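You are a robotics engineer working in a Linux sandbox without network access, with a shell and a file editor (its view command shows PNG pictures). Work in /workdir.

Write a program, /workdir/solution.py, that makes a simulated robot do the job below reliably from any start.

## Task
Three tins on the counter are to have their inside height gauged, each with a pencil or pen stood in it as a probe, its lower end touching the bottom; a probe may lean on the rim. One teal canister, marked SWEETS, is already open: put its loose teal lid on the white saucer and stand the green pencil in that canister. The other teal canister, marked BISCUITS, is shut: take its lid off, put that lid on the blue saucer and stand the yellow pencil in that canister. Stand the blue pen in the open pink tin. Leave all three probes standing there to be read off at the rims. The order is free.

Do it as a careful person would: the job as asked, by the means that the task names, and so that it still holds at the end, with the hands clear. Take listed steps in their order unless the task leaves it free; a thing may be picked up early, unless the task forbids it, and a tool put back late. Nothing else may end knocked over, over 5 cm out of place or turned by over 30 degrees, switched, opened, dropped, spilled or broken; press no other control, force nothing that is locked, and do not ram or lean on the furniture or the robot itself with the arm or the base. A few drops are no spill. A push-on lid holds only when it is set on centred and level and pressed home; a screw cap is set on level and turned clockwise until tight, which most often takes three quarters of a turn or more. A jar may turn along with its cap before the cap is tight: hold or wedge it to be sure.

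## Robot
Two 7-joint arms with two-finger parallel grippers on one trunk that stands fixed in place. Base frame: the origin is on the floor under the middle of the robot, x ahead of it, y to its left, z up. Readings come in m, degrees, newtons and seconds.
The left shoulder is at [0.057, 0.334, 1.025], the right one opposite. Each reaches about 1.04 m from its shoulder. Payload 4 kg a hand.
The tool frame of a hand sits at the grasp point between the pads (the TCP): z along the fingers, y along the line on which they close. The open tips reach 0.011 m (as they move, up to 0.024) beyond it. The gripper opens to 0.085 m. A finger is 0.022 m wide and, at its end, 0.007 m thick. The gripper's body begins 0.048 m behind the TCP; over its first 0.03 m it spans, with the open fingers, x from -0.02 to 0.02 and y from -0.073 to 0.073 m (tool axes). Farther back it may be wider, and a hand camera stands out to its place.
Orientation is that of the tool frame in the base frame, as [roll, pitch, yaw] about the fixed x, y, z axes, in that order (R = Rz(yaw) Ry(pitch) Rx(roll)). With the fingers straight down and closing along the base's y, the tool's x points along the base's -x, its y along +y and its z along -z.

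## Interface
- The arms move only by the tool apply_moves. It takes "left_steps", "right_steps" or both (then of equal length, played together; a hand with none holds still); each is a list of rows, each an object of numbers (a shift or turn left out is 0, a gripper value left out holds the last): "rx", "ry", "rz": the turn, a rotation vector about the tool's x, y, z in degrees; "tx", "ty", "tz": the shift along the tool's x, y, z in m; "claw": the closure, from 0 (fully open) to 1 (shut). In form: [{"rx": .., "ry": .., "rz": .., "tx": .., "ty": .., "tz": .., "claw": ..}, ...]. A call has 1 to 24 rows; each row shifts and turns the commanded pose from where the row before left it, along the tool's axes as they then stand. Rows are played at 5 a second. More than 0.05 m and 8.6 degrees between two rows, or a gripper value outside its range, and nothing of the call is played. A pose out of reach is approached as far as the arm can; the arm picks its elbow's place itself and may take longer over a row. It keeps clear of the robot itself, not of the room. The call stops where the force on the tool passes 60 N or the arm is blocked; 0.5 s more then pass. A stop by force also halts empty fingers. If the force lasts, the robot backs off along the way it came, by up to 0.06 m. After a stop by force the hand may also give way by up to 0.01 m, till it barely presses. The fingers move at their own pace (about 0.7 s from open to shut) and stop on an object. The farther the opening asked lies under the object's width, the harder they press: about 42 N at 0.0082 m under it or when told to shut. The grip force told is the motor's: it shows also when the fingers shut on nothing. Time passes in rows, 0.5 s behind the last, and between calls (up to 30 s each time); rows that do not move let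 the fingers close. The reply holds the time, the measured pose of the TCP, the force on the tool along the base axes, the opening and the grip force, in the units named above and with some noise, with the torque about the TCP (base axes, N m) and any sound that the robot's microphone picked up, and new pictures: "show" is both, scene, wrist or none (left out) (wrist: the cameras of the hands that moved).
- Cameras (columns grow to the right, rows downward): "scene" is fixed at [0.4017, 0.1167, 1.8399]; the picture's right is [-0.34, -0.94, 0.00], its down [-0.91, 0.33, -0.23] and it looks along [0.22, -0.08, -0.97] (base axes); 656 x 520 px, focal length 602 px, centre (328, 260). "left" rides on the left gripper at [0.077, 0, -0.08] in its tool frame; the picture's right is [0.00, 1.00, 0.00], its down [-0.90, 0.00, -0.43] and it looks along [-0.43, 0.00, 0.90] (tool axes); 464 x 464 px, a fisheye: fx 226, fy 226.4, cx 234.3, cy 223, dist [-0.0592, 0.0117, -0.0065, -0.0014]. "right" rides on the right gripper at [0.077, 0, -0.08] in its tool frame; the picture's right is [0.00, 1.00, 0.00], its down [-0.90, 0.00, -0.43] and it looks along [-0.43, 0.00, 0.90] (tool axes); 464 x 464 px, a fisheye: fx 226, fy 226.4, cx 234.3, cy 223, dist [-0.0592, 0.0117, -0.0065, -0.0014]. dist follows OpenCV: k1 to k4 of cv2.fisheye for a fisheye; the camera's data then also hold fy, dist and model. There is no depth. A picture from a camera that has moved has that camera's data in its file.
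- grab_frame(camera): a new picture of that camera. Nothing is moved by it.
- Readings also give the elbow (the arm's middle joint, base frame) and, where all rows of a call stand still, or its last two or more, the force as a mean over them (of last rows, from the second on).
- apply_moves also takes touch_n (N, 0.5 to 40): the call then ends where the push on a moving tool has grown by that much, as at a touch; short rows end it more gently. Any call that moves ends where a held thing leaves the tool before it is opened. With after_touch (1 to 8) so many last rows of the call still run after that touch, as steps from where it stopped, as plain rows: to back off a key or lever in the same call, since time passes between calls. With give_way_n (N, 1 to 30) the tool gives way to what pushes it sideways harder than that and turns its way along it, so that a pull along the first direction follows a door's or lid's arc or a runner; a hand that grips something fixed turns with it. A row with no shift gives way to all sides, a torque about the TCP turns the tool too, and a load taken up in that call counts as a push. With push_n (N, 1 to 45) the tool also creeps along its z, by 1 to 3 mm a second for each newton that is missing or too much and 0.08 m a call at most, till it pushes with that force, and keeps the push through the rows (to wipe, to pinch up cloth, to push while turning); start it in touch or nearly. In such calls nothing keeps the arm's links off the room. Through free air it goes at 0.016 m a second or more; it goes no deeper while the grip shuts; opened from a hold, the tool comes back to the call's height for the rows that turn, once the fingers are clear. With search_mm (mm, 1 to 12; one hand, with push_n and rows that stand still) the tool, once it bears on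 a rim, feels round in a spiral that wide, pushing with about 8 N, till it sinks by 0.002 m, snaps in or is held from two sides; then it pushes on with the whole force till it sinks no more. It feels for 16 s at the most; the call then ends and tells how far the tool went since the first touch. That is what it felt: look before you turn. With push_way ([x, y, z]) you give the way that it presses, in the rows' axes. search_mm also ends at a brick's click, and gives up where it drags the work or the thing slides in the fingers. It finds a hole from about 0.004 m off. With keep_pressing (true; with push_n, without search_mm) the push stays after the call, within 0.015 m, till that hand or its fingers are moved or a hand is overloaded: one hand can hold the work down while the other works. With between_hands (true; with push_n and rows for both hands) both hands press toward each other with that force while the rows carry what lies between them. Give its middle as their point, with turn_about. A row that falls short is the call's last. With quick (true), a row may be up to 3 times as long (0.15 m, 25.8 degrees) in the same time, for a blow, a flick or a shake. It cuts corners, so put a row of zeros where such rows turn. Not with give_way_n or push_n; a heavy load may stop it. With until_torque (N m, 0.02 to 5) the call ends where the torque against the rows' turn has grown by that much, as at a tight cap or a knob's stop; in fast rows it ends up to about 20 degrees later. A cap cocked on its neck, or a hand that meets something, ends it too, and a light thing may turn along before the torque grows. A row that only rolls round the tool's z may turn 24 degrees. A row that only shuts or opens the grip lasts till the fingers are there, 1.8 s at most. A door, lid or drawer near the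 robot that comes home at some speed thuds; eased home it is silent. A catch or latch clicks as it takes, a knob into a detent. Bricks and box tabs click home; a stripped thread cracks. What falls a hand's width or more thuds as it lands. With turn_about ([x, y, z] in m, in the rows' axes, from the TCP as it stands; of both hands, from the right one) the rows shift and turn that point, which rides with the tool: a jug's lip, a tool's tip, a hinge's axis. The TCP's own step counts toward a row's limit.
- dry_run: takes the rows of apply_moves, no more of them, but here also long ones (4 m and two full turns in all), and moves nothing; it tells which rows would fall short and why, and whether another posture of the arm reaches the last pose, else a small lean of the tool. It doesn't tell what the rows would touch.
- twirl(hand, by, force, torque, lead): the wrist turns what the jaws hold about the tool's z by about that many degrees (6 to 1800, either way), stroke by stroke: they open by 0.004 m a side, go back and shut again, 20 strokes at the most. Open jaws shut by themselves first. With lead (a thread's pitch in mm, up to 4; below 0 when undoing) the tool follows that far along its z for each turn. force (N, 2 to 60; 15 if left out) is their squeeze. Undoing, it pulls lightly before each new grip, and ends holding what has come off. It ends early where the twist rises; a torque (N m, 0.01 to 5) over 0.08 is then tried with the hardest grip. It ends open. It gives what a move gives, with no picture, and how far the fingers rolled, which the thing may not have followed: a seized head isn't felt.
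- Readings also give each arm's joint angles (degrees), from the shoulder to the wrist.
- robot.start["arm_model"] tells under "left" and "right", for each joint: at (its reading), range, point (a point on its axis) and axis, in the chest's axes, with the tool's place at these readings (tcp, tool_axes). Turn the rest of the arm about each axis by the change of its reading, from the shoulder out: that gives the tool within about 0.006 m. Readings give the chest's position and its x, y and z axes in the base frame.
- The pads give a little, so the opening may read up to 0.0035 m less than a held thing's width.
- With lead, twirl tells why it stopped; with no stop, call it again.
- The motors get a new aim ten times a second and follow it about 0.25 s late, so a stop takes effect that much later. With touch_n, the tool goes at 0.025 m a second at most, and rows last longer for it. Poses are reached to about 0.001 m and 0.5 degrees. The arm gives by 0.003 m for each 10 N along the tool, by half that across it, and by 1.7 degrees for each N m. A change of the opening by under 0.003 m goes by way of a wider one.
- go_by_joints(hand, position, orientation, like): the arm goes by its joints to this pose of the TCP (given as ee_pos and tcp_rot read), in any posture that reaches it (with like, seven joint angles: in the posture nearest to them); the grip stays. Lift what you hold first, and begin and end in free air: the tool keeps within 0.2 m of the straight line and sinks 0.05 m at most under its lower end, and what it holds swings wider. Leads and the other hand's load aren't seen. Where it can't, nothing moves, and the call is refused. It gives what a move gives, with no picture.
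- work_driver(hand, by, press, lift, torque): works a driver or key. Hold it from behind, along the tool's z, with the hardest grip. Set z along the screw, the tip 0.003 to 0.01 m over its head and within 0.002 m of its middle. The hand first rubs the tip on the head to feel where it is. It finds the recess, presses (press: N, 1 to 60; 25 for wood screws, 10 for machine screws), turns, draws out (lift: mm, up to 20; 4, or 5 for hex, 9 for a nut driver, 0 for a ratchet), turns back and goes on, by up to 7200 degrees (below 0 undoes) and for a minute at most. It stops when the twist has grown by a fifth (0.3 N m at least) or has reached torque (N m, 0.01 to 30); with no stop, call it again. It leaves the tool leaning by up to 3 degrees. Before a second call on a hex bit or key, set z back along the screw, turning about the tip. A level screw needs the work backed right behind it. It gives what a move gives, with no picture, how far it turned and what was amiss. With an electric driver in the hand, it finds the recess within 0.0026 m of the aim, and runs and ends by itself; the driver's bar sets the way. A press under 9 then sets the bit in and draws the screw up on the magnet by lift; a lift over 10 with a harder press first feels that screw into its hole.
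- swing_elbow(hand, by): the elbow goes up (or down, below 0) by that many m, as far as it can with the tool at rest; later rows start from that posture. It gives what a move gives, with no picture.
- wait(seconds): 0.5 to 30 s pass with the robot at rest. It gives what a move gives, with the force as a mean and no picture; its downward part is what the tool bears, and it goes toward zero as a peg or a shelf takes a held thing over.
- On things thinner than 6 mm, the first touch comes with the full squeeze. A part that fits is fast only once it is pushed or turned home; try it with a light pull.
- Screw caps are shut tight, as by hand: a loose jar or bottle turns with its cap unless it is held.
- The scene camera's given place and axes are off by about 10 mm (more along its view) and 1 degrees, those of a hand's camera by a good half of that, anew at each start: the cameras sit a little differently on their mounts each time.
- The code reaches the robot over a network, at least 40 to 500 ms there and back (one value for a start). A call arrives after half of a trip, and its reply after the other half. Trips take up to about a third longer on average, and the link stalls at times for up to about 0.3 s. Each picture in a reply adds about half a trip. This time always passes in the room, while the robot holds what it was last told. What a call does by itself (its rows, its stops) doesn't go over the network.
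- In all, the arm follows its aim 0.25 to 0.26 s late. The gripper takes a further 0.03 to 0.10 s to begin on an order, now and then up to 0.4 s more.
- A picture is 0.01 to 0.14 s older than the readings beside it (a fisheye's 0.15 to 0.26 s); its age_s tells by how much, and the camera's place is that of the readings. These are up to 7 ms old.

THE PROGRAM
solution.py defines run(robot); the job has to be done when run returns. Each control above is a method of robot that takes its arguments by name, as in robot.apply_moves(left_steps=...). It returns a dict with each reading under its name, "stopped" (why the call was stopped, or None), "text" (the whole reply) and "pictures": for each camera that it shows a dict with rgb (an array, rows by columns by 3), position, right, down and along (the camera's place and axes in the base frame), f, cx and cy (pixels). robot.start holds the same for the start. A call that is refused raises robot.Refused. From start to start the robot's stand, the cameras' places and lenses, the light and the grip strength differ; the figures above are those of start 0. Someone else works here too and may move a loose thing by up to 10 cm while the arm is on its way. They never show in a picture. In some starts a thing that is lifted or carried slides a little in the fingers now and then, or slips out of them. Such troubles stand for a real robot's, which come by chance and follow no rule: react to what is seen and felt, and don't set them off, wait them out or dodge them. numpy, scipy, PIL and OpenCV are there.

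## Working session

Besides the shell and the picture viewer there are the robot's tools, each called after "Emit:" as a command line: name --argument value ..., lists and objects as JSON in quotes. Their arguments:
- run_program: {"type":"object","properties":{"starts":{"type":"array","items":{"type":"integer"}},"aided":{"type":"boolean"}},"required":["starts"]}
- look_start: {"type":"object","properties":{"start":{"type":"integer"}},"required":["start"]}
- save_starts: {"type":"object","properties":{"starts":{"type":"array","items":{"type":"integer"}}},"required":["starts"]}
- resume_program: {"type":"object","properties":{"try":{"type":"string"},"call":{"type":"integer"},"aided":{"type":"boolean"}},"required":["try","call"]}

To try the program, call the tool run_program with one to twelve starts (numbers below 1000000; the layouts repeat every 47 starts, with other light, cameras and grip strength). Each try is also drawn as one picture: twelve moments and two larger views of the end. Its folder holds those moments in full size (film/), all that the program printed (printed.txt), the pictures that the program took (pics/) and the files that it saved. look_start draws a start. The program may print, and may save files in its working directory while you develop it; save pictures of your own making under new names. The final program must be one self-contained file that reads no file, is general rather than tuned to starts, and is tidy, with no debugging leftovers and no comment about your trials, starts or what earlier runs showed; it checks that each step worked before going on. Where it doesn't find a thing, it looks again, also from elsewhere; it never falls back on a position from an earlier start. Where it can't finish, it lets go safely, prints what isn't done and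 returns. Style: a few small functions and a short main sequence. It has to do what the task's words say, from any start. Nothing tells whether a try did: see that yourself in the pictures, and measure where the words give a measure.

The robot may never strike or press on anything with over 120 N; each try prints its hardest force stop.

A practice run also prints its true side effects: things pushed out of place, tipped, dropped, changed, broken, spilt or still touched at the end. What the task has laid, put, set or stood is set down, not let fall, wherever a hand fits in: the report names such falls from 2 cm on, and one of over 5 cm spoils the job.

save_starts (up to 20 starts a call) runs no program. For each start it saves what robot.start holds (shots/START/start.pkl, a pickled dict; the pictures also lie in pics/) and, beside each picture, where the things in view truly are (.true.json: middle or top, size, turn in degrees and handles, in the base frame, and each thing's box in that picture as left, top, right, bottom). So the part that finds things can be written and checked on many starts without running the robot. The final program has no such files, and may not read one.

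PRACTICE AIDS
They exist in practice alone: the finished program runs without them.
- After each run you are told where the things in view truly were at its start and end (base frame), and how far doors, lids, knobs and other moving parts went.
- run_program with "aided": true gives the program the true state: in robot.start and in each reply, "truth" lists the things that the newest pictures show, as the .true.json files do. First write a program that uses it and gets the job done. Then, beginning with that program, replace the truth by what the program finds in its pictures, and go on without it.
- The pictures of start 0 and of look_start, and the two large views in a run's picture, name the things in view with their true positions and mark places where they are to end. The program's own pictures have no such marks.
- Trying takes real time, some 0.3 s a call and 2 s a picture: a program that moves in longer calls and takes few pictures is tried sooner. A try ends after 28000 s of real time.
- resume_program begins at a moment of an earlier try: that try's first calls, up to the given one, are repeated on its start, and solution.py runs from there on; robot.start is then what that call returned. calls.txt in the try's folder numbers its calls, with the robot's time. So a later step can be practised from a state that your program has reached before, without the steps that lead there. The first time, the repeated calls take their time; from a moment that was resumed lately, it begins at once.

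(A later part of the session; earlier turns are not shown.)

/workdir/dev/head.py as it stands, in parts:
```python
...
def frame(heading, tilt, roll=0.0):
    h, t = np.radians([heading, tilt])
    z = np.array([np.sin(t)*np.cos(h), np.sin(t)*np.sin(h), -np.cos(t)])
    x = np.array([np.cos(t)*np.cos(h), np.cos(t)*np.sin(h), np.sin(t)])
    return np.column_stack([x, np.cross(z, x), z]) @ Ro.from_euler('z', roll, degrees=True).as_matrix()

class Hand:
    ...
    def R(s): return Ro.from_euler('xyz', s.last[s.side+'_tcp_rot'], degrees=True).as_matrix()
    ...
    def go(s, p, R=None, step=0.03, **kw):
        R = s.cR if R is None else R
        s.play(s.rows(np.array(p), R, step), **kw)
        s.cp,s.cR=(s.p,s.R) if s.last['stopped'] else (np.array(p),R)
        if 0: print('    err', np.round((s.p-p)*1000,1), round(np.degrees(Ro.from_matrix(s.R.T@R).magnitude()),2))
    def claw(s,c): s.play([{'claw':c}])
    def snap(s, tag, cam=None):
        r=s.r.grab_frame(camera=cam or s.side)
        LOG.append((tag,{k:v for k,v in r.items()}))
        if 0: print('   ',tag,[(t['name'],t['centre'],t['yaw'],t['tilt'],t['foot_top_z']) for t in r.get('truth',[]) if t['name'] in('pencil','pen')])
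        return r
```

Emit:
run_program --starts '[0,2]' --aided true

```text
start 0: the program ran to its end; ended at 513 s after 254 calls; force stops 0; side effects: none; picture: runs/006_start0/film.png
truly, at the start (base frame, m): canister middle [0.79, 0.19, 0.835], turned -90.0 degrees; pencil middle [0.62, 0.11, 0.764], turned 0.0 degrees; pencil middle [0.62, -0.08, 0.764], turned 0.0 degrees; jar top [0.76, -0.13, 0.764], turned -90.0 degrees; pen middle [0.61, 0.02, 0.765], turned 0.0 degrees; lid middle [0.62, -0.23, 0.782], turned -90.0 degrees; saucer top [0.71, -0.36, 0.766], turned -90.0 degrees; lid middle [0.79, 0.19, 0.918], turned -90.0 degrees; saucer top [0.7, 0.38, 0.766], turned -90.0 degrees; saucer middle [0.7, 0.38, 0.77], turned -90.0 degrees
truly, at the end (base frame, m): canister middle [0.79, 0.19, 0.835], turned -90.0 degrees; pencil middle [0.619, 0.111, 0.764], turned 0.0 degrees; jar top [0.79, 0.19, 0.764], turned -90.0 degrees; pencil middle [0.682, -0.054, 0.764], turned 1.0 degrees; jar top [0.76, -0.13, 0.764], turned -90.0 degrees; pen middle [0.613, 0.016, 0.766], turned -1.0 degrees; tea top [0.8, 0.03, 0.764], turned -90.0 degrees; lid middle [0.62, -0.23, 0.782], turned -90.0 degrees; saucer top [0.71, -0.36, 0.766], turned -90.0 degrees; lid middle [0.79, 0.19, 0.918], turned -90.0 degrees; saucer top [0.7, 0.38, 0.766], turned -90.0 degrees; saucer middle [0.7, 0.38, 0.77], turned -90.0 degrees; saucer middle [0.71, -0.36, 0.77], turned -90.0 degrees; canister middle [0.76, -0.13, 0.835], turned -90.0 degrees
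truly, parts that move: right stock cupboard door turns from 0 (shut) to 108 (open) degrees: 0 at the start, 0 to 0 on the way, 0 at the end; sealer timer dial turns from 0 (shut) to 180 (open) degrees: 0 at the start, 0 to 0 on the way, 0 at the end; left stock cupboard door turns from 0 (shut) to 108 (open) degrees: 0 at the start, 0 to 0 on the way, 0 at the end
right pencil -0.08 a 0 s 0.02 a@13:[-63  24  21] w0.0 LOST None
left pencil 0.11 a 0 s 0.02 a@31:[0 0 0] w7.5 g@56:[ 0 -1  9] w7.5
left pen 0.02 a 0 s 0.02 a@75:[ 1 -2 -1] w12.0 g@99:[ 0 -2  0] w12.0
right pencil -0.055 a 10 s 0.012 a@121:[0 1 1] w7.5 g@145:[-1  1  0] w7.5
left pencil 0.11 a 10 s 0.012 a@165:[0 0 1] w7.7 g@189:[ 0  0 -1] w7.7
left pen 0.022 a 10 s 0.012 a@210:[ 0 -2 -1] w10.0 g@234:[ 0 -2 -1] w10.0
right pencil -0.055 a 15 s 0.012 a@255:[0 1 0] w7.6 g@279:[-1  2  0] w7.6
left pencil 0.111 a 15 s 0.012 a@299:[-1  1  1] w7.7 g@323:[1 2 4] w7.7
left pen 0.02 a 15 s 0.012 a@344:[ 0 -1  0] w10.1 g@367:[0 0 1] w10.1
right pencil -0.055 a 0 s 0.004 a@388:[0 0 0] w7.3 g@415:[-1  0  0] w7.3
left pencil 0.111 a 0 s 0.004 a@434:[ 0 -3  0] w7.6 g@460:[ 0 -4  0] w7.6
left pen 0.017 a 0 s 0.004 a@480:[0 1 0] w9.9 g@505:[-1  0  4] w9.3

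start 2: the program ran to its end; ended at 527 s after 256 calls; force stops 0; side effects: none; picture: runs/006_start2/film.png
truly, at the start (base frame, m): canister middle [0.69, 0.19, 0.835], turned -90.0 degrees; pencil middle [0.52, 0.11, 0.764], turned 0.0 degrees; pencil middle [0.52, -0.08, 0.764], turned 0.0 degrees; pen middle [0.51, 0.02, 0.765], turned 0.0 degrees; lid middle [0.52, -0.23, 0.782], turned -90.0 degrees; saucer top [0.61, -0.36, 0.766], turned -90.0 degrees; lid middle [0.69, 0.19, 0.918], turned -90.0 degrees; saucer top [0.6, 0.38, 0.766], turned -90.0 degrees; canister middle [0.66, -0.13, 0.835], turned -90.0 degrees; tea tin middle [0.7, 0.03, 0.816], turned -90.0 degrees; saucer middle [0.61, -0.36, 0.77], turned -90.0 degrees
truly, at the end (base frame, m): canister middle [0.69, 0.19, 0.835], turned -90.0 degrees; pencil middle [0.519, 0.11, 0.764], turned 0.0 degrees; jar top [0.69, 0.19, 0.764], turned -90.0 degrees; pencil middle [0.522, -0.08, 0.764], turned 0.0 degrees; pen middle [0.535, 0.018, 0.766], turned 2.0 degrees; tea top [0.7, 0.03, 0.764], turned -90.0 degrees; lid middle [0.52, -0.23, 0.782], turned -90.0 degrees; saucer top [0.61, -0.36, 0.766], turned -90.0 degrees; lid middle [0.69, 0.19, 0.918], turned -90.0 degrees; saucer top [0.6, 0.38, 0.766], turned -90.0 degrees; saucer middle [0.61, -0.36, 0.77], turned -90.0 degrees; saucer middle [0.6, 0.38, 0.77], turned -90.0 degrees; canister middle [0.66, -0.13, 0.835], turned -90.0 degrees; teacup middle [0.77, -0.3, 0.791], turned 60.0 degrees; sealer timer dial middle [0.781, 0.27, 0.788], turned to 0.0 degrees (shut 0.0, open 180.0)
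truly, parts that move: right stock cupboard door turns from 0 (shut) to 108 (open) degrees: 0 at the start, 0 to 0 on the way, 0 at the end; sealer timer dial turns from 0 (shut) to 180 (open) degrees: 0 at the start, 0 to 0 on the way, 0 at the end; left stock cupboard door turns from 0 (shut) to 108 (open) degrees: 0 at the start, 0 to 0 on the way, 0 at the end
right pencil -0.08 a 0 s 0.02 a@12:[0 1 0] w7.4 g@37:[-1  1  0] w7.4
left pencil 0.11 a 0 s 0.02 a@58:[-1  0  1] w7.6 g@84:[0 0 0] w7.6
left pen 0.02 a 0 s 0.02 a@105:[-1 -1  0] w12.0 b@107:[ 5 -5 20] w0.0 LOST None
right pencil -0.08 a 10 s 0.012 a@126:[0 1 0] w7.9 g@151:[0 0 0] w7.9
left pencil 0.11 a 10 s 0.012 a@171:[ 0 -1  0] w7.5 g@196:[ 0 -1  1] w7.5
left pen 0.016 a 10 s 0.012 a@216:[ 1 -1  0] w12.5 g@241:[ 0 -1  0] w12.5
right pencil -0.08 a 15 s 0.012 a@262:[-1  0  0] w7.8 g@287:[0 0 0] w7.8
left pencil 0.109 a 15 s 0.012 a@309:[ 0 -1  0] w7.6 g@334:[0 0 0] w7.6
left pen 0.02 a 15 s 0.012 a@356:[ 0 -1  0] w10.3 g@380:[ 0 -1  1] w10.3
right pencil -0.08 a 0 s 0.004 a@401:[0 0 0] w7.9 g@426:[ 0 -1  0] w7.9
left pencil 0.109 a 0 s 0.004 a@447:[ 1 -3  0] w7.5 g@473:[ 0 -2  0] w7.5
left pen 0.019 a 0 s 0.004 a@493:[0 0 0] w9.8 g@518:[ 0  0 11] w9.8
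```

```bash
cd /workdir; awk '$2>52 && $2<62' runs/005_start0/calls.txt; cat dev/head.py > solution.py; cat >> solution.py <<'E'
def things(r): return [t for t in r['truth'] if t['name'] in('pencil','pen')]
def run(robot):
    h=Hand(robot,'left')
    p=h.cp.copy()
    for k in range(14):
        h.go(p+[0,0,0.006*(k+1)],step=0.006)
        r=robot.grab_frame(camera='left')
        t=min(things(r),key=lambda t:abs(t['centre'][1]-0.11))
        print(h.last['t'],h.p[2],np.round(h.R.T@(np.array(t['centre'])-h.p)*1000),t['yaw'],t['tilt'],t['foot_top_z'],h.last['left_width'],h.last['left_gripper_force'],h.last['stopped'])
E
```

```text
31 52.9 s apply_moves
32 54.0 s apply_moves
33 55.8 s apply_moves
34 55.9 s grab_frame
35 58.1 s apply_moves
36 58.2 s grab_frame
37 60.4 s apply_moves
38 60.5 s grab_frame
39 61.7 s apply_moves
```

Emit:
resume_program --try "005_start0" --call 35 --aided true

```text
start 0: the program ran to its end; ended at 76 s after 28 calls; force stops 0; side effects: none; picture: runs/007_start0/film.png
truly, at the start (base frame, m): canister middle [0.79, 0.19, 0.835], turned -90.0 degrees; pencil middle [0.62, 0.11, 0.764], turned 0.0 degrees; pencil middle [0.62, -0.08, 0.764], turned 0.0 degrees; jar top [0.76, -0.13, 0.764], turned -90.0 degrees; pen middle [0.61, 0.02, 0.765], turned 0.0 degrees; lid middle [0.62, -0.23, 0.782], turned -90.0 degrees; saucer top [0.71, -0.36, 0.766], turned -90.0 degrees; lid middle [0.79, 0.19, 0.918], turned -90.0 degrees; saucer top [0.7, 0.38, 0.766], turned -90.0 degrees; saucer middle [0.7, 0.38, 0.77], turned -90.0 degrees
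truly, at the end (base frame, m): canister middle [0.79, 0.19, 0.835], turned -90.0 degrees; pencil middle [0.628, 0.109, 0.764], turned 1.0 degrees; jar top [0.79, 0.19, 0.764], turned -90.0 degrees; pencil middle [0.622, -0.079, 0.764], turned 0.0 degrees; jar top [0.76, -0.13, 0.764], turned -90.0 degrees; pen middle [0.61, 0.02, 0.765], turned 0.0 degrees; tea top [0.8, 0.03, 0.764], turned -90.0 degrees; lid middle [0.62, -0.23, 0.782], turned -90.0 degrees; saucer top [0.71, -0.36, 0.766], turned -90.0 degrees; lid middle [0.79, 0.19, 0.918], turned -90.0 degrees; saucer top [0.7, 0.38, 0.766], turned -90.0 degrees; tea tin middle [0.8, 0.03, 0.816], turned -90.0 degrees; canister middle [0.76, -0.13, 0.835], turned -90.0 degrees; saucer middle [0.7, 0.38, 0.77], turned -90.0 degrees; sealer timer dial middle [0.881, 0.27, 0.788], turned to 0.0 degrees (shut 0.0, open 180.0); saucer middle [0.71, -0.36, 0.77], turned -90.0 degrees
truly, parts that move: right stock cupboard door turns from 0 (shut) to 108 (open) degrees: 0 at the start, 0 to 0 on the way, 0 at the end; sealer timer dial turns from 0 (shut) to 180 (open) degrees: 0 at the start, 0 to 0 on the way, 0 at the end; left stock cupboard door turns from 0 (shut) to 108 (open) degrees: 0 at the start, 0 to 0 on the way, 0 at the end
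61.0 0.8117 [-55.  -0.  58.] -1.0 0 [0.785, 0.793] 0.0074 41.8 None
62.2 0.818 [-55.  -0.  58.] -1.0 0 [0.791, 0.799] 0.0074 41.9 None
63.2 0.8242 [-55.  -0.  57.] -1.0 0 [0.798, 0.806] 0.0074 42.1 None
64.3 0.8305 [-55.  -1.  58.] -1.0 0 [0.804, 0.812] 0.0074 42.0 None
65.4 0.8371 [-54.  -1.  58.] -1.0 0 [0.81, 0.818] 0.0074 42.0 None
66.5 0.8424 [-54.  -1.  57.] -1.0 0 [0.816, 0.824] 0.0074 41.6 None
67.8 0.8482 [-55.  -1.  57.] -1.0 0 [0.822, 0.829] 0.0074 42.0 None
68.9 0.8544 [-54.  -1.  57.] -1.0 0 [0.828, 0.836] 0.0074 41.9 None
70.0 0.8593 [-54.  -1.  57.] -1.0 0 [0.833, 0.84] 0.0074 42.0 None
71.1 0.8666 [  1.  -1. 114.] 1.0 3 [0.759, 0.775] 0.0 12.4 None
72.1 0.8663 [  3.  -0. 117.] 1.0 0 [0.76, 0.768] 0.0 33.8 stopped in row 2 (left hand): the held thing left the tool; the commanded pose is now the measured one
73.4 0.8775 [ 10.  -1. 125.] 1.0 0 [0.76, 0.768] 0.0 33.6 None
74.3 0.8839 [ 13.  -2. 131.] 1.0 0 [0.76, 0.768] 0.0 33.6 None
75.5 0.8903 [ 16.  -3. 137.] 1.0 0 [0.76, 0.768] 0.0 34.4 None
```

```bash
cd /workdir; cat dev/head.py > solution.py; cat >> solution.py <<'E'
def things(r): return [t for t in r['truth'] if t['name'] in('pencil','pen')]
def get(h,k): return sorted(things(h.r.grab_frame(camera='scene')),key=lambda t:t['centre'][1])[k]
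def state(h,tag,last):
    w=h.last[h.side+'_width']
    if tag in 'aceg' or w<0.003:
        r=h.r.grab_frame(camera=h.side)
        t=min(things(r),key=lambda t:np.linalg.norm(np.array(t['centre'])-(h.p+h.R@last)))
        c=h.R.T@(np.array(t['centre'])-h.p)
        print(f" {tag}:{np.round((c-last)*1000).astype(int)}",end='')
    return w>0.003
def drag(h,k,edge):
    t=get(h,k); R=frame(0,0,180)
    h.go([*h.cp[:2],1.05]); h.go(np.array(t['centre'])+[-0.02,0,0.2],R); h.claw(0.7)
    h.go(np.array(t['centre'])+[-0.02,0,0.1],R); t=get(h,k)
    p=np.array([t['centre'][0]-0.02,t['centre'][1],0.784])
    h.go(p+[0,0,0.008]); h.go(p+[0,0,-0.008],step=0.001,touch_n=2.5); h.claw(1)
    q=h.cp.copy(); q[0]=edge-0.038+t['size'][0]/2-0.02
    h.go(h.cp+[0,0,0.004]); h.go(q+[0,0,0.004],step=0.01); h.go(q+[0,0,0.001]); h.claw(0.75); h.go(q+[0,0,0.05])
def trial(h,k,n):
    a=45
    t=get(h,k)
    L=t['size'][0]; c=np.array(t['centre'])
    R=frame(0,a,180); C=np.array([0,0,0.016])
    p=c+[0.016-L/2,0,0]-R@C
    h.claw(0.7); h.go(p+[0,0,0.04],R); h.go(p,touch_n=3,step=0.005); h.claw(1)
    c0=h.R.T@(c-h.p); print(h.side,t['name'],'w',h.last[h.side+'_width'],end='')
    for i in range(n):
      for tag,q,Q,st in [('a',p+[0,0,0.03],R,0.004),('b',p+[0.06,0,0.03],R,0.01),('c',p+[0.06,0,0.1],R,0.01),('d',p+[0.1,0,0.25],R,0.015),('e',p+[0.14,0,0.33],frame(0,40),0.015),('f',p+[0.1,0,0.25],R,0.015),('g',p+[0,0,0.03],R,0.015)]:
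        h.go(q,Q,step=st)
        if not state(h,tag,c0): print(' LOST',h.last['t'],h.last['stopped'] and h.last['stopped'][:16],h.p,end=''); break
      else: continue
      break
    else:
        h.go(p+[0,0,0.002],step=0.004)
    print()
    h.claw(0.7); h.go([*h.cp[:2],1.05]); h.go([0.45,h.sign*0.3,1.08],frame(0,0,180))

def run(robot):
    L,Rr=Hand(robot,'left'),Hand(robot,'right')
    edge=things(robot.start)[0]['centre'][0]-0.09
    for h,k in((Rr,0),(L,2),(L,1)):
        drag(h,k,edge); trial(h,k,3)
E
```

```text
(no output)
```

Emit:
run_program --starts '[0,2,4]' --aided true

```text
start 0: the program ran to its end; ended at 251 s after 153 calls; force stops 0; side effects: none; picture: runs/008_start0/film.png
truly, at the start (base frame, m): canister middle [0.79, 0.19, 0.835], turned -90.0 degrees; pencil middle [0.62, 0.11, 0.764], turned 0.0 degrees; pencil middle [0.62, -0.08, 0.764], turned 0.0 degrees; jar top [0.76, -0.13, 0.764], turned -90.0 degrees; pen middle [0.61, 0.02, 0.765], turned 0.0 degrees; lid middle [0.62, -0.23, 0.782], turned -90.0 degrees; saucer top [0.71, -0.36, 0.766], turned -90.0 degrees; lid middle [0.79, 0.19, 0.918], turned -90.0 degrees; saucer top [0.7, 0.38, 0.766], turned -90.0 degrees; saucer middle [0.7, 0.38, 0.77], turned -90.0 degrees
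truly, at the end (base frame, m): canister middle [0.79, 0.19, 0.835], turned -90.0 degrees; pencil middle [0.578, 0.116, 0.764], turned 8.0 degrees; jar top [0.79, 0.19, 0.764], turned -90.0 degrees; pencil middle [0.578, -0.078, 0.764], turned 0.0 degrees; pen middle [0.717, 0.086, 0.765], turned -52.0 degrees; tea top [0.8, 0.03, 0.764], turned -90.0 degrees; lid middle [0.62, -0.23, 0.782], turned -90.0 degrees; saucer top [0.71, -0.36, 0.766], turned -90.0 degrees; lid middle [0.79, 0.19, 0.918], turned -90.0 degrees; saucer top [0.7, 0.38, 0.766], turned -90.0 degrees; saucer middle [0.71, -0.36, 0.77], turned -90.0 degrees; saucer middle [0.7, 0.38, 0.77], turned -90.0 degrees; canister middle [0.76, -0.13, 0.835], turned -90.0 degrees
truly, parts that move: right stock cupboard door turns from 0 (shut) to 108 (open) degrees: 0 at the start, 0 to 0 on the way, 0 at the end; sealer timer dial turns from 0 (shut) to 180 (open) degrees: 0 at the start, 0 to 0 on the way, 0 at the end; left stock cupboard door turns from 0 (shut) to 108 (open) degrees: 0 at the start, 0 to 0 on the way, 0 at the end
right pencil w 0.0075 a:[0 0 1] c:[0 0 0] e:[ 0 -1  0] g:[1 0 0] a:[ 1 -1  0] c:[ 0 -1  1] e:[3 0 4] g:[4 0 4] a:[4 0 4] c:[3 0 4] e:[4 0 5] g:[ 7 -1  8]
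left pencil w 0.0075 a:[3 0 2] c:[ 2 -1  3] e:[ 2 -2  3] g:[5 0 5] a:[ 5 -1  5] c:[ 5 -1  5] e:[ 4 -1  4] g:[ 5 -1  5] a:[ 4 -1  5] c:[ 5 -1  4] e:[ 4 -1  5] g:[ 4 -1  4]
left pen w 0.0122 a:[0 0 0] c:[-1  0  1] d:[140  66 215] LOST 245.8 None [0.5966 0.0176 1.0276]

start 2: the program ran to its end; ended at 209 s after 124 calls; force stops 0; side effects: none; picture: runs/008_start2/film.png
truly, at the start (base frame, m): canister middle [0.69, 0.19, 0.835], turned -90.0 degrees; pencil middle [0.52, 0.11, 0.764], turned 0.0 degrees; pencil middle [0.52, -0.08, 0.764], turned 0.0 degrees; pen middle [0.51, 0.02, 0.765], turned 0.0 degrees; lid middle [0.52, -0.23, 0.782], turned -90.0 degrees; saucer top [0.61, -0.36, 0.766], turned -90.0 degrees; lid middle [0.69, 0.19, 0.918], turned -90.0 degrees; saucer top [0.6, 0.38, 0.766], turned -90.0 degrees; canister middle [0.66, -0.13, 0.835], turned -90.0 degrees; tea tin middle [0.7, 0.03, 0.816], turned -90.0 degrees; saucer middle [0.61, -0.36, 0.77], turned -90.0 degrees
truly, at the end (base frame, m): canister middle [0.69, 0.19, 0.835], turned -90.0 degrees; pencil middle [0.571, 0.051, 0.764], turned 0.0 degrees; jar top [0.69, 0.19, 0.764], turned -90.0 degrees; pencil middle [0.478, -0.077, 0.764], turned 0.0 degrees; jar top [0.66, -0.13, 0.764], turned -90.0 degrees; pen middle [0.547, 0.029, 0.765], turned -1.0 degrees; tea top [0.7, 0.03, 0.764], turned -90.0 degrees; lid middle [0.52, -0.23, 0.782], turned -90.0 degrees; saucer top [0.61, -0.36, 0.766], turned -90.0 degrees; lid middle [0.69, 0.19, 0.918], turned -90.0 degrees; saucer top [0.6, 0.38, 0.766], turned -90.0 degrees; saucer middle [0.6, 0.38, 0.77], turned -90.0 degrees; saucer middle [0.61, -0.36, 0.77], turned -90.0 degrees;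 canister middle [0.66, -0.13, 0.835], turned -90.0 degrees; teacup middle [0.77, -0.3, 0.791], turned 60.0 degrees; sealer timer dial middle [0.781, 0.27, 0.788], turned to 0.0 degrees (shut 0.0, open 180.0)
truly, parts that move: right stock cupboard door turns from 0 (shut) to 108 (open) degrees: 0 at the start, 0 to 0 on the way, 0 at the end; sealer timer dial turns from 0 (shut) to 180 (open) degrees: 0 at the start, 0 to 0 on the way, 0 at the end
right pencil w 0.0075 a:[ 1 -1  0] c:[0 0 1] e:[0 0 0] g:[-1  0  0] a:[0 0 1] c:[0 0 1] e:[1 0 1] g:[2 0 2] a:[1 0 2] c:[ 2 -1  2] e:[ 3 -1  3] g:[3 0 3]
left pencil w 0.0073 a:[ 0 -2  0] c:[68  0 59] LOST 144.0 stopped in row 7 [0.4957 0.0509 0.8737]
left pen w 0.0123 a:[0 0 1] c:[0 0 0] e:[1 0 0] g:[ 93   9 130] LOST 203.2 stopped in row 9 [0.4542 0.0205 0.9339]

start 4: the program ran to its end; ended at 334 s after 186 calls; force stops 0; side effects: none; picture: runs/008_start4/film.png
truly, at the start (base frame, m): canister middle [0.74, 0.19, 0.835], turned -90.0 degrees; pencil middle [0.57, 0.11, 0.764], turned 0.0 degrees; pencil middle [0.57, -0.08, 0.764], turned 0.0 degrees; jar top [0.71, -0.13, 0.764], turned -90.0 degrees; pen middle [0.56, 0.02, 0.765], turned 0.0 degrees; tea top [0.75, 0.03, 0.764], turned -90.0 degrees; lid middle [0.57, -0.23, 0.782], turned -90.0 degrees; saucer top [0.66, -0.36, 0.766], turned -90.0 degrees; lid middle [0.74, 0.19, 0.918], turned -90.0 degrees; saucer top [0.65, 0.38, 0.766], turned -90.0 degrees; canister middle [0.71, -0.13, 0.835], turned -90.0 degrees; saucer middle [0.65, 0.38, 0.77], turned -90.0 degrees; saucer middle [0.66, -0.36, 0.77], turned -90.0 degrees; tea tin middle [0.75, 0.03, 0.816], turned -90.0 degrees
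truly, at the end (base frame, m): canister middle [0.74, 0.19, 0.835], turned -90.0 degrees; pencil middle [0.529, 0.113, 0.764], turned 0.0 degrees; jar top [0.74, 0.19, 0.764], turned -90.0 degrees; pencil middle [0.526, -0.079, 0.764], turned 0.0 degrees; jar top [0.71, -0.13, 0.764], turned -90.0 degrees; pen middle [0.623, -0.028, 0.765], turned 4.0 degrees; tea top [0.75, 0.03, 0.764], turned -90.0 degrees; lid middle [0.57, -0.23, 0.782], turned -90.0 degrees; saucer top [0.66, -0.36, 0.766], turned -90.0 degrees; lid middle [0.74, 0.19, 0.918], turned -90.0 degrees; saucer top [0.65, 0.38, 0.766], turned -90.0 degrees; saucer middle [0.65, 0.38, 0.77], turned -90.0 degrees; saucer middle [0.66, -0.36, 0.77], turned -90.0 degrees; canister middle [0.71, -0.13, 0.835], turned -90.0 degrees
truly, parts that move: right stock cupboard door turns from 0 (shut) to 108 (open) degrees: 0 at the start, 0 to 0 on the way, 0 at the end; sealer timer dial turns from 0 (shut) to 180 (open) degrees: 0 at the start, 0 to 0 on the way, 0 at the end; left stock cupboard door turns from 0 (shut) to 108 (open) degrees: 0 at the start, 0 to 0 on the way, 0 at the end
right pencil w 0.0075 a:[0 1 1] c:[0 1 1] e:[1 1 0] g:[0 1 0] a:[1 2 0] c:[0 1 1] e:[0 1 0] g:[0 1 1] a:[0 1 1] c:[0 1 1] e:[0 1 1] g:[1 2 0]
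left pencil w 0.0078 a:[-1  0  1] c:[0 0 1] e:[0 1 1] g:[0 1 1] a:[0 1 1] c:[0 0 1] e:[0 1 1] g:[0 1 1] a:[0 0 1] c:[0 1 1] e:[0 1 1] g:[-1  1  1]
left pen w 0.0116 a:[-1  0  0] c:[ 0 -1  0] e:[0 0 0] g:[0 1 0] a:[0 0 0] c:[0 0 0] e:[0 1 0] g:[1 1 2] a:[1 1 1] c:[1 2 2] e:[0 2 2] g:[1 2 2]
```

```bash
cd /workdir; ls runs/008_start2/pics | head -8
cat dev/head.py > solution.py; cat >> solution.py <<'E'
def run(robot):
    L,Rr=Hand(robot,'left'),Hand(robot,'right')
    T=robot.start['truth']
    for h in (Rr,L):
        s=h.sign
        h.go([0.5,s*0.22,1.12],frame(0,0,180)); 
        for p,R in (([0.58,s*0.14,1.06],frame(0,0,180)),([0.60,s*0.10,1.05],frame(-s*20,20,s*100)),([0.64,s*0.12,1.05],frame(-s*15,20,s*10)),([0.60,s*0.2,1.05],frame(-s*30,50,-s*30)),([0.62,s*0.34,1.05],frame(0,25,0)),([0.50,s*0.0,1.05],frame(-s*35,35,0))):
            h.go(p,R); h.snap('cal'); print(h.last[h.side+'_joint angles'],np.round(h.p-p,3))
        h.go([0.42,s*0.4,1.1],frame(0,30,0))
    h.snap('scene','scene')
E
```

```text
000_left.json
000_left.png
000_right.json
000_right.png
000_scene.json
000_scene.png
001_scene.json
001_scene.png
```

Emit:
run_program --starts '[1,2,3,9,10,11]'

```text
start 1: the program crashed; ended at 0 s after 0 calls; force stops 0; side effects: none; picture: runs/009_start1/film.png
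truly, at the start (base frame, m): canister middle [0.74, 0.24, 0.835], turned -90.0 degrees; pencil middle [0.57, 0.16, 0.764], turned 0.0 degrees; pencil middle [0.57, -0.03, 0.764], turned 0.0 degrees; jar top [0.71, -0.08, 0.764], turned -90.0 degrees; pen middle [0.56, 0.07, 0.765], turned 0.0 degrees; tea top [0.75, 0.08, 0.764], turned -90.0 degrees; lid middle [0.57, -0.18, 0.782], turned -90.0 degrees; saucer top [0.66, -0.31, 0.766], turned -90.0 degrees; lid middle [0.74, 0.24, 0.918], turned -90.0 degrees; saucer top [0.65, 0.43, 0.766], turned -90.0 degrees; saucer middle [0.65, 0.43, 0.77], turned -90.0 degrees; canister middle [0.71, -0.08, 0.835], turned -90.0 degrees; sealer timer dial middle [0.831, 0.32, 0.788], turned to 0.0 degrees (shut 0.0, open 180.0); sponge middle [0.81, 0.48, 0.776]
truly, at the end (base frame, m): canister middle [0.74, 0.24, 0.835], turned -90.0 degrees; pencil middle [0.57, 0.16, 0.764], turned 0.0 degrees; pencil middle [0.57, -0.03, 0.764], turned 0.0 degrees; jar top [0.71, -0.08, 0.764], turned -90.0 degrees; pen middle [0.56, 0.07, 0.765], turned 0.0 degrees; tea top [0.75, 0.08, 0.764], turned -90.0 degrees; lid middle [0.57, -0.18, 0.782], turned -90.0 degrees; saucer top [0.66, -0.31, 0.766], turned -90.0 degrees; lid middle [0.74, 0.24, 0.918], turned -90.0 degrees; saucer top [0.65, 0.43, 0.766], turned -90.0 degrees; saucer middle [0.65, 0.43, 0.77], turned -90.0 degrees; canister middle [0.71, -0.08, 0.835], turned -90.0 degrees; sealer timer dial middle [0.831, 0.32, 0.788], turned to 0.0 degrees (shut 0.0, open 180.0); sponge middle [0.81, 0.48, 0.776]
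truly, parts that move: sealer timer dial turns from 0 (shut) to 180 (open) degrees: 0 at the start, 0 to 0 on the way, 0 at the end
Traceback (most recent call last):
  File "solution.py", line 57, in run
    T=robot.start['truth']
      ~~~~~~~~~~~^^^^^^^^^
KeyError: 'truth'

start 2: the program crashed; ended at 0 s after 0 calls; force stops 0; side effects: none; picture: runs/009_start2/film.png
truly, at the start (base frame, m): canister middle [0.69, 0.19, 0.835], turned -90.0 degrees; pencil middle [0.52, 0.11, 0.764], turned 0.0 degrees; pencil middle [0.52, -0.08, 0.764], turned 0.0 degrees; pen middle [0.51, 0.02, 0.765], turned 0.0 degrees; lid middle [0.52, -0.23, 0.782], turned -90.0 degrees; saucer top [0.61, -0.36, 0.766], turned -90.0 degrees; lid middle [0.69, 0.19, 0.918], turned -90.0 degrees; saucer top [0.6, 0.38, 0.766], turned -90.0 degrees; canister middle [0.66, -0.13, 0.835], turned -90.0 degrees; tea tin middle [0.7, 0.03, 0.816], turned -90.0 degrees; saucer middle [0.61, -0.36, 0.77], turned -90.0 degrees
truly, at the end (base frame, m): canister middle [0.69, 0.19, 0.835], turned -90.0 degrees; pencil middle [0.52, 0.11, 0.764], turned 0.0 degrees; pencil middle [0.52, -0.08, 0.764], turned 0.0 degrees; pen middle [0.51, 0.02, 0.765], turned 0.0 degrees; lid middle [0.52, -0.23, 0.782], turned -90.0 degrees; saucer top [0.61, -0.36, 0.766], turned -90.0 degrees; lid middle [0.69, 0.19, 0.918], turned -90.0 degrees; saucer top [0.6, 0.38, 0.766], turned -90.0 degrees; canister middle [0.66, -0.13, 0.835], turned -90.0 degrees; tea tin middle [0.7, 0.03, 0.816], turned -90.0 degrees; saucer middle [0.61, -0.36, 0.77], turned -90.0 degrees
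Traceback (most recent call last):
  File "solution.py", line 57, in run
    T=robot.start['truth']
      ~~~~~~~~~~~^^^^^^^^^
KeyError: 'truth'

start 3: the program crashed; ended at 0 s after 0 calls; force stops 0; side effects: none; picture: runs/009_start3/film.png
truly, at the start (base frame, m): canister middle [0.74, 0.14, 0.835], turned -90.0 degrees; pencil middle [0.57, 0.06, 0.764], turned 0.0 degrees; jar top [0.74, 0.14, 0.764], turned -90.0 degrees; pencil middle [0.57, -0.13, 0.764], turned 0.0 degrees; jar top [0.71, -0.18, 0.764], turned -90.0 degrees; pen middle [0.56, -0.03, 0.765], turned 0.0 degrees; tea top [0.75, -0.02, 0.764], turned -90.0 degrees; lid middle [0.57, -0.28, 0.782], turned -90.0 degrees; saucer top [0.66, -0.41, 0.766], turned -90.0 degrees; lid middle [0.74, 0.14, 0.918], turned -90.0 degrees; saucer top [0.65, 0.33, 0.766], turned -90.0 degrees; canister middle [0.71, -0.18, 0.835], turned -90.0 degrees; saucer middle [0.66, -0.41, 0.77], turned -90.0 degrees; tea tin middle [0.75, -0.02, 0.816], turned -90.0 degrees; thank-you card middle [0.81, -0.21, 0.761], turned -95.0 degrees; teacup middle [0.82, -0.35, 0.791], turned 60.0 degrees
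truly, at the end (base frame, m): canister middle [0.74, 0.14, 0.835], turned -90.0 degrees; pencil middle [0.57, 0.06, 0.764], turned 0.0 degrees; jar top [0.74, 0.14, 0.764], turned -90.0 degrees; pencil middle [0.57, -0.13, 0.764], turned 0.0 degrees; jar top [0.71, -0.18, 0.764], turned -90.0 degrees; pen middle [0.56, -0.03, 0.765], turned 0.0 degrees; tea top [0.75, -0.02, 0.764], turned -90.0 degrees; lid middle [0.57, -0.28, 0.782], turned -90.0 degrees; saucer top [0.66, -0.41, 0.766], turned -90.0 degrees; lid middle [0.74, 0.14, 0.918], turned -90.0 degrees; saucer top [0.65, 0.33, 0.766], turned -90.0 degrees; canister middle [0.71, -0.18, 0.835], turned -90.0 degrees; saucer middle [0.66, -0.41, 0.77], turned -90.0 degrees; tea tin middle [0.75, -0.02, 0.816], turned -90.0 degrees; thank-you card middle [0.81, -0.21, 0.761], turned -95.0 degrees; teacup middle [0.82, -0.35, 0.791], turned 60.0 degrees
Traceback (most recent call last):
  File "solution.py", line 57, in run
    T=robot.start['truth']
      ~~~~~~~~~~~^^^^^^^^^
KeyError: 'truth'

start 9: the program crashed; ended at 0 s after 0 calls; force stops 0; side effects: none; picture: runs/009_start9/film.png
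truly, at the start (base frame, m): canister middle [0.74, 0.19, 0.835], turned -90.0 degrees; pencil middle [0.57, 0.11, 0.764], turned 0.0 degrees; jar top [0.74, 0.19, 0.764], turned -90.0 degrees; pencil middle [0.57, -0.08, 0.764], turned 0.0 degrees; jar top [0.71, -0.13, 0.764], turned -90.0 degrees; pen middle [0.56, 0.02, 0.765], turned 0.0 degrees; tea top [0.75, 0.03, 0.764], turned -90.0 degrees; lid middle [0.57, -0.23, 0.782], turned -90.0 degrees; saucer top [0.66, -0.36, 0.766], turned -90.0 degrees; lid middle [0.74, 0.19, 0.918], turned -90.0 degrees; saucer top [0.65, 0.38, 0.766], turned -90.0 degrees; canister middle [0.71, -0.13, 0.835], turned -90.0 degrees
truly, at the end (base frame, m): canister middle [0.74, 0.19, 0.835], turned -90.0 degrees; pencil middle [0.57, 0.11, 0.764], turned 0.0 degrees; jar top [0.74, 0.19, 0.764], turned -90.0 degrees; pencil middle [0.57, -0.08, 0.764], turned 0.0 degrees; jar top [0.71, -0.13, 0.764], turned -90.0 degrees; pen middle [0.56, 0.02, 0.765], turned 0.0 degrees; tea top [0.75, 0.03, 0.764], turned -90.0 degrees; lid middle [0.57, -0.23, 0.782], turned -90.0 degrees; saucer top [0.66, -0.36, 0.766], turned -90.0 degrees; lid middle [0.74, 0.19, 0.918], turned -90.0 degrees; saucer top [0.65, 0.38, 0.766], turned -90.0 degrees; canister middle [0.71, -0.13, 0.835], turned -90.0 degrees
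Traceback (most recent call last):
  File "solution.py", line 57, in run
    T=robot.start['truth']
      ~~~~~~~~~~~^^^^^^^^^
KeyError: 'truth'

start 10: the program crashed; ended at 0 s after 0 calls; force stops 0; side effects: none; picture: runs/009_start10/film.png
truly, at the start (base frame, m): canister middle [0.79, 0.19, 0.835], turned -90.0 degrees; pencil middle [0.62, 0.11, 0.764], turned 0.0 degrees; pencil middle [0.62, -0.08, 0.764], turned 0.0 degrees; jar top [0.76, -0.13, 0.764], turned -90.0 degrees; pen middle [0.61, 0.02, 0.765], turned 0.0 degrees; tea top [0.8, 0.03, 0.764], turned -90.0 degrees; lid middle [0.62, -0.23, 0.782], turned -90.0 degrees; saucer top [0.71, -0.36, 0.766], turned -90.0 degrees; lid middle [0.79, 0.19, 0.918], turned -90.0 degrees; saucer top [0.7, 0.38, 0.766], turned -90.0 degrees
truly, at the end (base frame, m): canister middle [0.79, 0.19, 0.835], turned -90.0 degrees; pencil middle [0.62, 0.11, 0.764], turned 0.0 degrees; pencil middle [0.62, -0.08, 0.764], turned 0.0 degrees; jar top [0.76, -0.13, 0.764], turned -90.0 degrees; pen middle [0.61, 0.02, 0.765], turned 0.0 degrees; tea top [0.8, 0.03, 0.764], turned -90.0 degrees; lid middle [0.62, -0.23, 0.782], turned -90.0 degrees; saucer top [0.71, -0.36, 0.766], turned -90.0 degrees; lid middle [0.79, 0.19, 0.918], turned -90.0 degrees; saucer top [0.7, 0.38, 0.766], turned -90.0 degrees
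Traceback (most recent call last):
  File "solution.py", line 57, in run
    T=robot.start['truth']
      ~~~~~~~~~~~^^^^^^^^^
KeyError: 'truth'

start 11: the program crashed; ended at 0 s after 0 calls; force stops 0; side effects: none; picture: runs/009_start11/film.png
truly, at the start (base frame, m): canister middle [0.74, 0.24, 0.835], turned -90.0 degrees; pencil middle [0.57, 0.16, 0.764], turned 0.0 degrees; jar top [0.74, 0.24, 0.764], turned -90.0 degrees; pencil middle [0.57, -0.03, 0.764], turned 0.0 degrees; jar top [0.71, -0.08, 0.764], turned -90.0 degrees; pen middle [0.56, 0.07, 0.765], turned 0.0 degrees; tea top [0.75, 0.08, 0.764], turned -90.0 degrees; lid middle [0.57, -0.18, 0.782], turned -90.0 degrees; saucer top [0.66, -0.31, 0.766], turned -90.0 degrees; lid middle [0.74, 0.24, 0.918], turned -90.0 degrees; saucer top [0.65, 0.43, 0.766], turned -90.0 degrees; canister middle [0.71, -0.08, 0.835], turned -90.0 degrees; saucer middle [0.66, -0.31, 0.77], turned -90.0 degrees
truly, at the end (base frame, m): canister middle [0.74, 0.24, 0.835], turned -90.0 degrees; pencil middle [0.57, 0.16, 0.764], turned 0.0 degrees; jar top [0.74, 0.24, 0.764], turned -90.0 degrees; pencil middle [0.57, -0.03, 0.764], turned 0.0 degrees; jar top [0.71, -0.08, 0.764], turned -90.0 degrees; pen middle [0.56, 0.07, 0.765], turned 0.0 degrees; tea top [0.75, 0.08, 0.764], turned -90.0 degrees; lid middle [0.57, -0.18, 0.782], turned -90.0 degrees; saucer top [0.66, -0.31, 0.766], turned -90.0 degrees; lid middle [0.74, 0.24, 0.918], turned -90.0 degrees; saucer top [0.65, 0.43, 0.766], turned -90.0 degrees; canister middle [0.71, -0.08, 0.835], turned -90.0 degrees; saucer middle [0.66, -0.31, 0.77], turned -90.0 degrees
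Traceback (most recent call last):
  File "solution.py", line 57, in run
    T=robot.start['truth']
      ~~~~~~~~~~~^^^^^^^^^
KeyError: 'truth'
```

```bash
cd /workdir; sed -i "/T=robot.start\['truth'\]/d; s/; print(h.last\[h.side+'_joint angles'\],np.round(h.p-p,3))/; assert np.linalg.norm(h.p-p)<0.01/" solution.py
```

```text
(no output)
```

Emit:
run_program --starts '[1,2,9,10]' --aided true

```text
start 1: the program ran to its end; ended at 46 s after 29 calls; force stops 0; side effects: none; picture: runs/010_start1/film.png
truly, at the start (base frame, m): canister middle [0.74, 0.24, 0.835], turned -90.0 degrees; pencil middle [0.57, 0.16, 0.764], turned 0.0 degrees; pencil middle [0.57, -0.03, 0.764], turned 0.0 degrees; jar top [0.71, -0.08, 0.764], turned -90.0 degrees; pen middle [0.56, 0.07, 0.765], turned 0.0 degrees; tea top [0.75, 0.08, 0.764], turned -90.0 degrees; lid middle [0.57, -0.18, 0.782], turned -90.0 degrees; saucer top [0.66, -0.31, 0.766], turned -90.0 degrees; lid middle [0.74, 0.24, 0.918], turned -90.0 degrees; saucer top [0.65, 0.43, 0.766], turned -90.0 degrees; saucer middle [0.65, 0.43, 0.77], turned -90.0 degrees; canister middle [0.71, -0.08, 0.835], turned -90.0 degrees; sealer timer dial middle [0.831, 0.32, 0.788], turned to 0.0 degrees (shut 0.0, open 180.0); sponge middle [0.81, 0.48, 0.776]
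truly, at the end (base frame, m): canister middle [0.74, 0.24, 0.835], turned -90.0 degrees; pencil middle [0.57, 0.16, 0.764], turned 0.0 degrees; jar top [0.74, 0.24, 0.764], turned -90.0 degrees; pencil middle [0.57, -0.03, 0.764], turned 0.0 degrees; jar top [0.71, -0.08, 0.764], turned -90.0 degrees; pen middle [0.56, 0.07, 0.765], turned 0.0 degrees; tea top [0.75, 0.08, 0.764], turned -90.0 degrees; lid middle [0.57, -0.18, 0.782], turned -90.0 degrees; saucer top [0.66, -0.31, 0.766], turned -90.0 degrees; lid middle [0.74, 0.24, 0.918], turned -90.0 degrees; saucer top [0.65, 0.43, 0.766], turned -90.0 degrees; saucer middle [0.65, 0.43, 0.77], turned -90.0 degrees; saucer middle [0.66, -0.31, 0.77], turned -90.0 degrees
truly, parts that move: sealer timer dial turns from 0 (shut) to 180 (open) degrees: 0 at the start, 0 to 0 on the way, 0 at the end; sealer arm turns from -24 (shut) to 0 (open) degrees: -24 at the start, -24 to -24 on the way, -24 at the end

start 2: the program ran to its end; ended at 45 s after 29 calls; force stops 0; side effects: none; picture: runs/010_start2/film.png
truly, at the start (base frame, m): canister middle [0.69, 0.19, 0.835], turned -90.0 degrees; pencil middle [0.52, 0.11, 0.764], turned 0.0 degrees; pencil middle [0.52, -0.08, 0.764], turned 0.0 degrees; pen middle [0.51, 0.02, 0.765], turned 0.0 degrees; lid middle [0.52, -0.23, 0.782], turned -90.0 degrees; saucer top [0.61, -0.36, 0.766], turned -90.0 degrees; lid middle [0.69, 0.19, 0.918], turned -90.0 degrees; saucer top [0.6, 0.38, 0.766], turned -90.0 degrees; canister middle [0.66, -0.13, 0.835], turned -90.0 degrees; tea tin middle [0.7, 0.03, 0.816], turned -90.0 degrees; saucer middle [0.61, -0.36, 0.77], turned -90.0 degrees
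truly, at the end (base frame, m): canister middle [0.69, 0.19, 0.835], turned -90.0 degrees; pencil middle [0.52, 0.11, 0.764], turned 0.0 degrees; jar top [0.69, 0.19, 0.764], turned -90.0 degrees; pencil middle [0.52, -0.08, 0.764], turned 0.0 degrees; pen middle [0.51, 0.02, 0.765], turned 0.0 degrees; lid middle [0.52, -0.23, 0.782], turned -90.0 degrees; saucer top [0.61, -0.36, 0.766], turned -90.0 degrees; lid middle [0.69, 0.19, 0.918], turned -90.0 degrees; saucer top [0.6, 0.38, 0.766], turned -90.0 degrees; saucer middle [0.6, 0.38, 0.77], turned -90.0 degrees; saucer middle [0.61, -0.36, 0.77], turned -90.0 degrees
truly, parts that move: kettle switch turns from 0 (shut) to 14 (open) degrees: 0 at the start, 0 to 0 on the way, 0 at the end; sealer timer dial turns from 0 (shut) to 180 (open) degrees: 0 at the start, 0 to 0 on the way, 0 at the end; sealer arm turns from -24 (shut) to 0 (open) degrees: -24 at the start, -24 to -24 on the way, -24 at the end

start 9: the program ran to its end; ended at 53 s after 29 calls; force stops 0; side effects: none; picture: runs/010_start9/film.png
truly, at the start (base frame, m): canister middle [0.74, 0.19, 0.835], turned -90.0 degrees; pencil middle [0.57, 0.11, 0.764], turned 0.0 degrees; jar top [0.74, 0.19, 0.764], turned -90.0 degrees; pencil middle [0.57, -0.08, 0.764], turned 0.0 degrees; jar top [0.71, -0.13, 0.764], turned -90.0 degrees; pen middle [0.56, 0.02, 0.765], turned 0.0 degrees; tea top [0.75, 0.03, 0.764], turned -90.0 degrees; lid middle [0.57, -0.23, 0.782], turned -90.0 degrees; saucer top [0.66, -0.36, 0.766], turned -90.0 degrees; lid middle [0.74, 0.19, 0.918], turned -90.0 degrees; saucer top [0.65, 0.38, 0.766], turned -90.0 degrees; canister middle [0.71, -0.13, 0.835], turned -90.0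 degrees
truly, at the end (base frame, m): canister middle [0.74, 0.19, 0.835], turned -90.0 degrees; pencil middle [0.57, 0.11, 0.764], turned 0.0 degrees; jar top [0.74, 0.19, 0.764], turned -90.0 degrees; pencil middle [0.57, -0.08, 0.764], turned 0.0 degrees; jar top [0.71, -0.13, 0.764], turned -90.0 degrees; pen middle [0.56, 0.02, 0.765], turned 0.0 degrees; tea top [0.75, 0.03, 0.764], turned -90.0 degrees; lid middle [0.57, -0.23, 0.782], turned -90.0 degrees; saucer top [0.66, -0.36, 0.766], turned -90.0 degrees; lid middle [0.74, 0.19, 0.918], turned -90.0 degrees; saucer top [0.65, 0.38, 0.766], turned -90.0 degrees; saucer middle [0.65, 0.38, 0.77], turned -90.0 degrees; saucer middle [0.66, -0.36, 0.77], turned -90.0 degrees
truly, parts that move: sealer timer dial turns from 0 (shut) to 180 (open) degrees: 0 at the start, 0 to 0 on the way, 0 at the end; sealer arm turns from -24 (shut) to 0 (open) degrees: -24 at the start, -24 to -24 on the way, -24 at the end

start 10: the program ran to its end; ended at 45 s after 29 calls; force stops 0; side effects: none; picture: runs/010_start10/film.png
truly, at the start (base frame, m): canister middle [0.79, 0.19, 0.835], turned -90.0 degrees; pencil middle [0.62, 0.11, 0.764], turned 0.0 degrees; pencil middle [0.62, -0.08, 0.764], turned 0.0 degrees; jar top [0.76, -0.13, 0.764], turned -90.0 degrees; pen middle [0.61, 0.02, 0.765], turned 0.0 degrees; tea top [0.8, 0.03, 0.764], turned -90.0 degrees; lid middle [0.62, -0.23, 0.782], turned -90.0 degrees; saucer top [0.71, -0.36, 0.766], turned -90.0 degrees; lid middle [0.79, 0.19, 0.918], turned -90.0 degrees; saucer top [0.7, 0.38, 0.766], turned -90.0 degrees
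truly, at the end (base frame, m): canister middle [0.79, 0.19, 0.835], turned -90.0 degrees; pencil middle [0.62, 0.11, 0.764], turned 0.0 degrees; jar top [0.79, 0.19, 0.764], turned -90.0 degrees; pencil middle [0.62, -0.08, 0.764], turned 0.0 degrees; jar top [0.76, -0.13, 0.764], turned -90.0 degrees; pen middle [0.61, 0.02, 0.765], turned 0.0 degrees; tea top [0.8, 0.03, 0.764], turned -90.0 degrees; lid middle [0.62, -0.23, 0.782], turned -90.0 degrees; saucer top [0.71, -0.36, 0.766], turned -90.0 degrees; lid middle [0.79, 0.19, 0.918], turned -90.0 degrees; saucer top [0.7, 0.38, 0.766], turned -90.0 degrees; saucer middle [0.7, 0.38, 0.77], turned -90.0 degrees; saucer middle [0.71, -0.36, 0.77], turned -90.0 degrees
truly, parts that move: sealer timer dial turns from 0 (shut) to 180 (open) degrees: 0 at the start, 0 to 0 on the way, 0 at the end; sealer arm turns from -24 (shut) to 0 (open) degrees: -24 at the start, -24 to -24 on the way, -24 at the end
```

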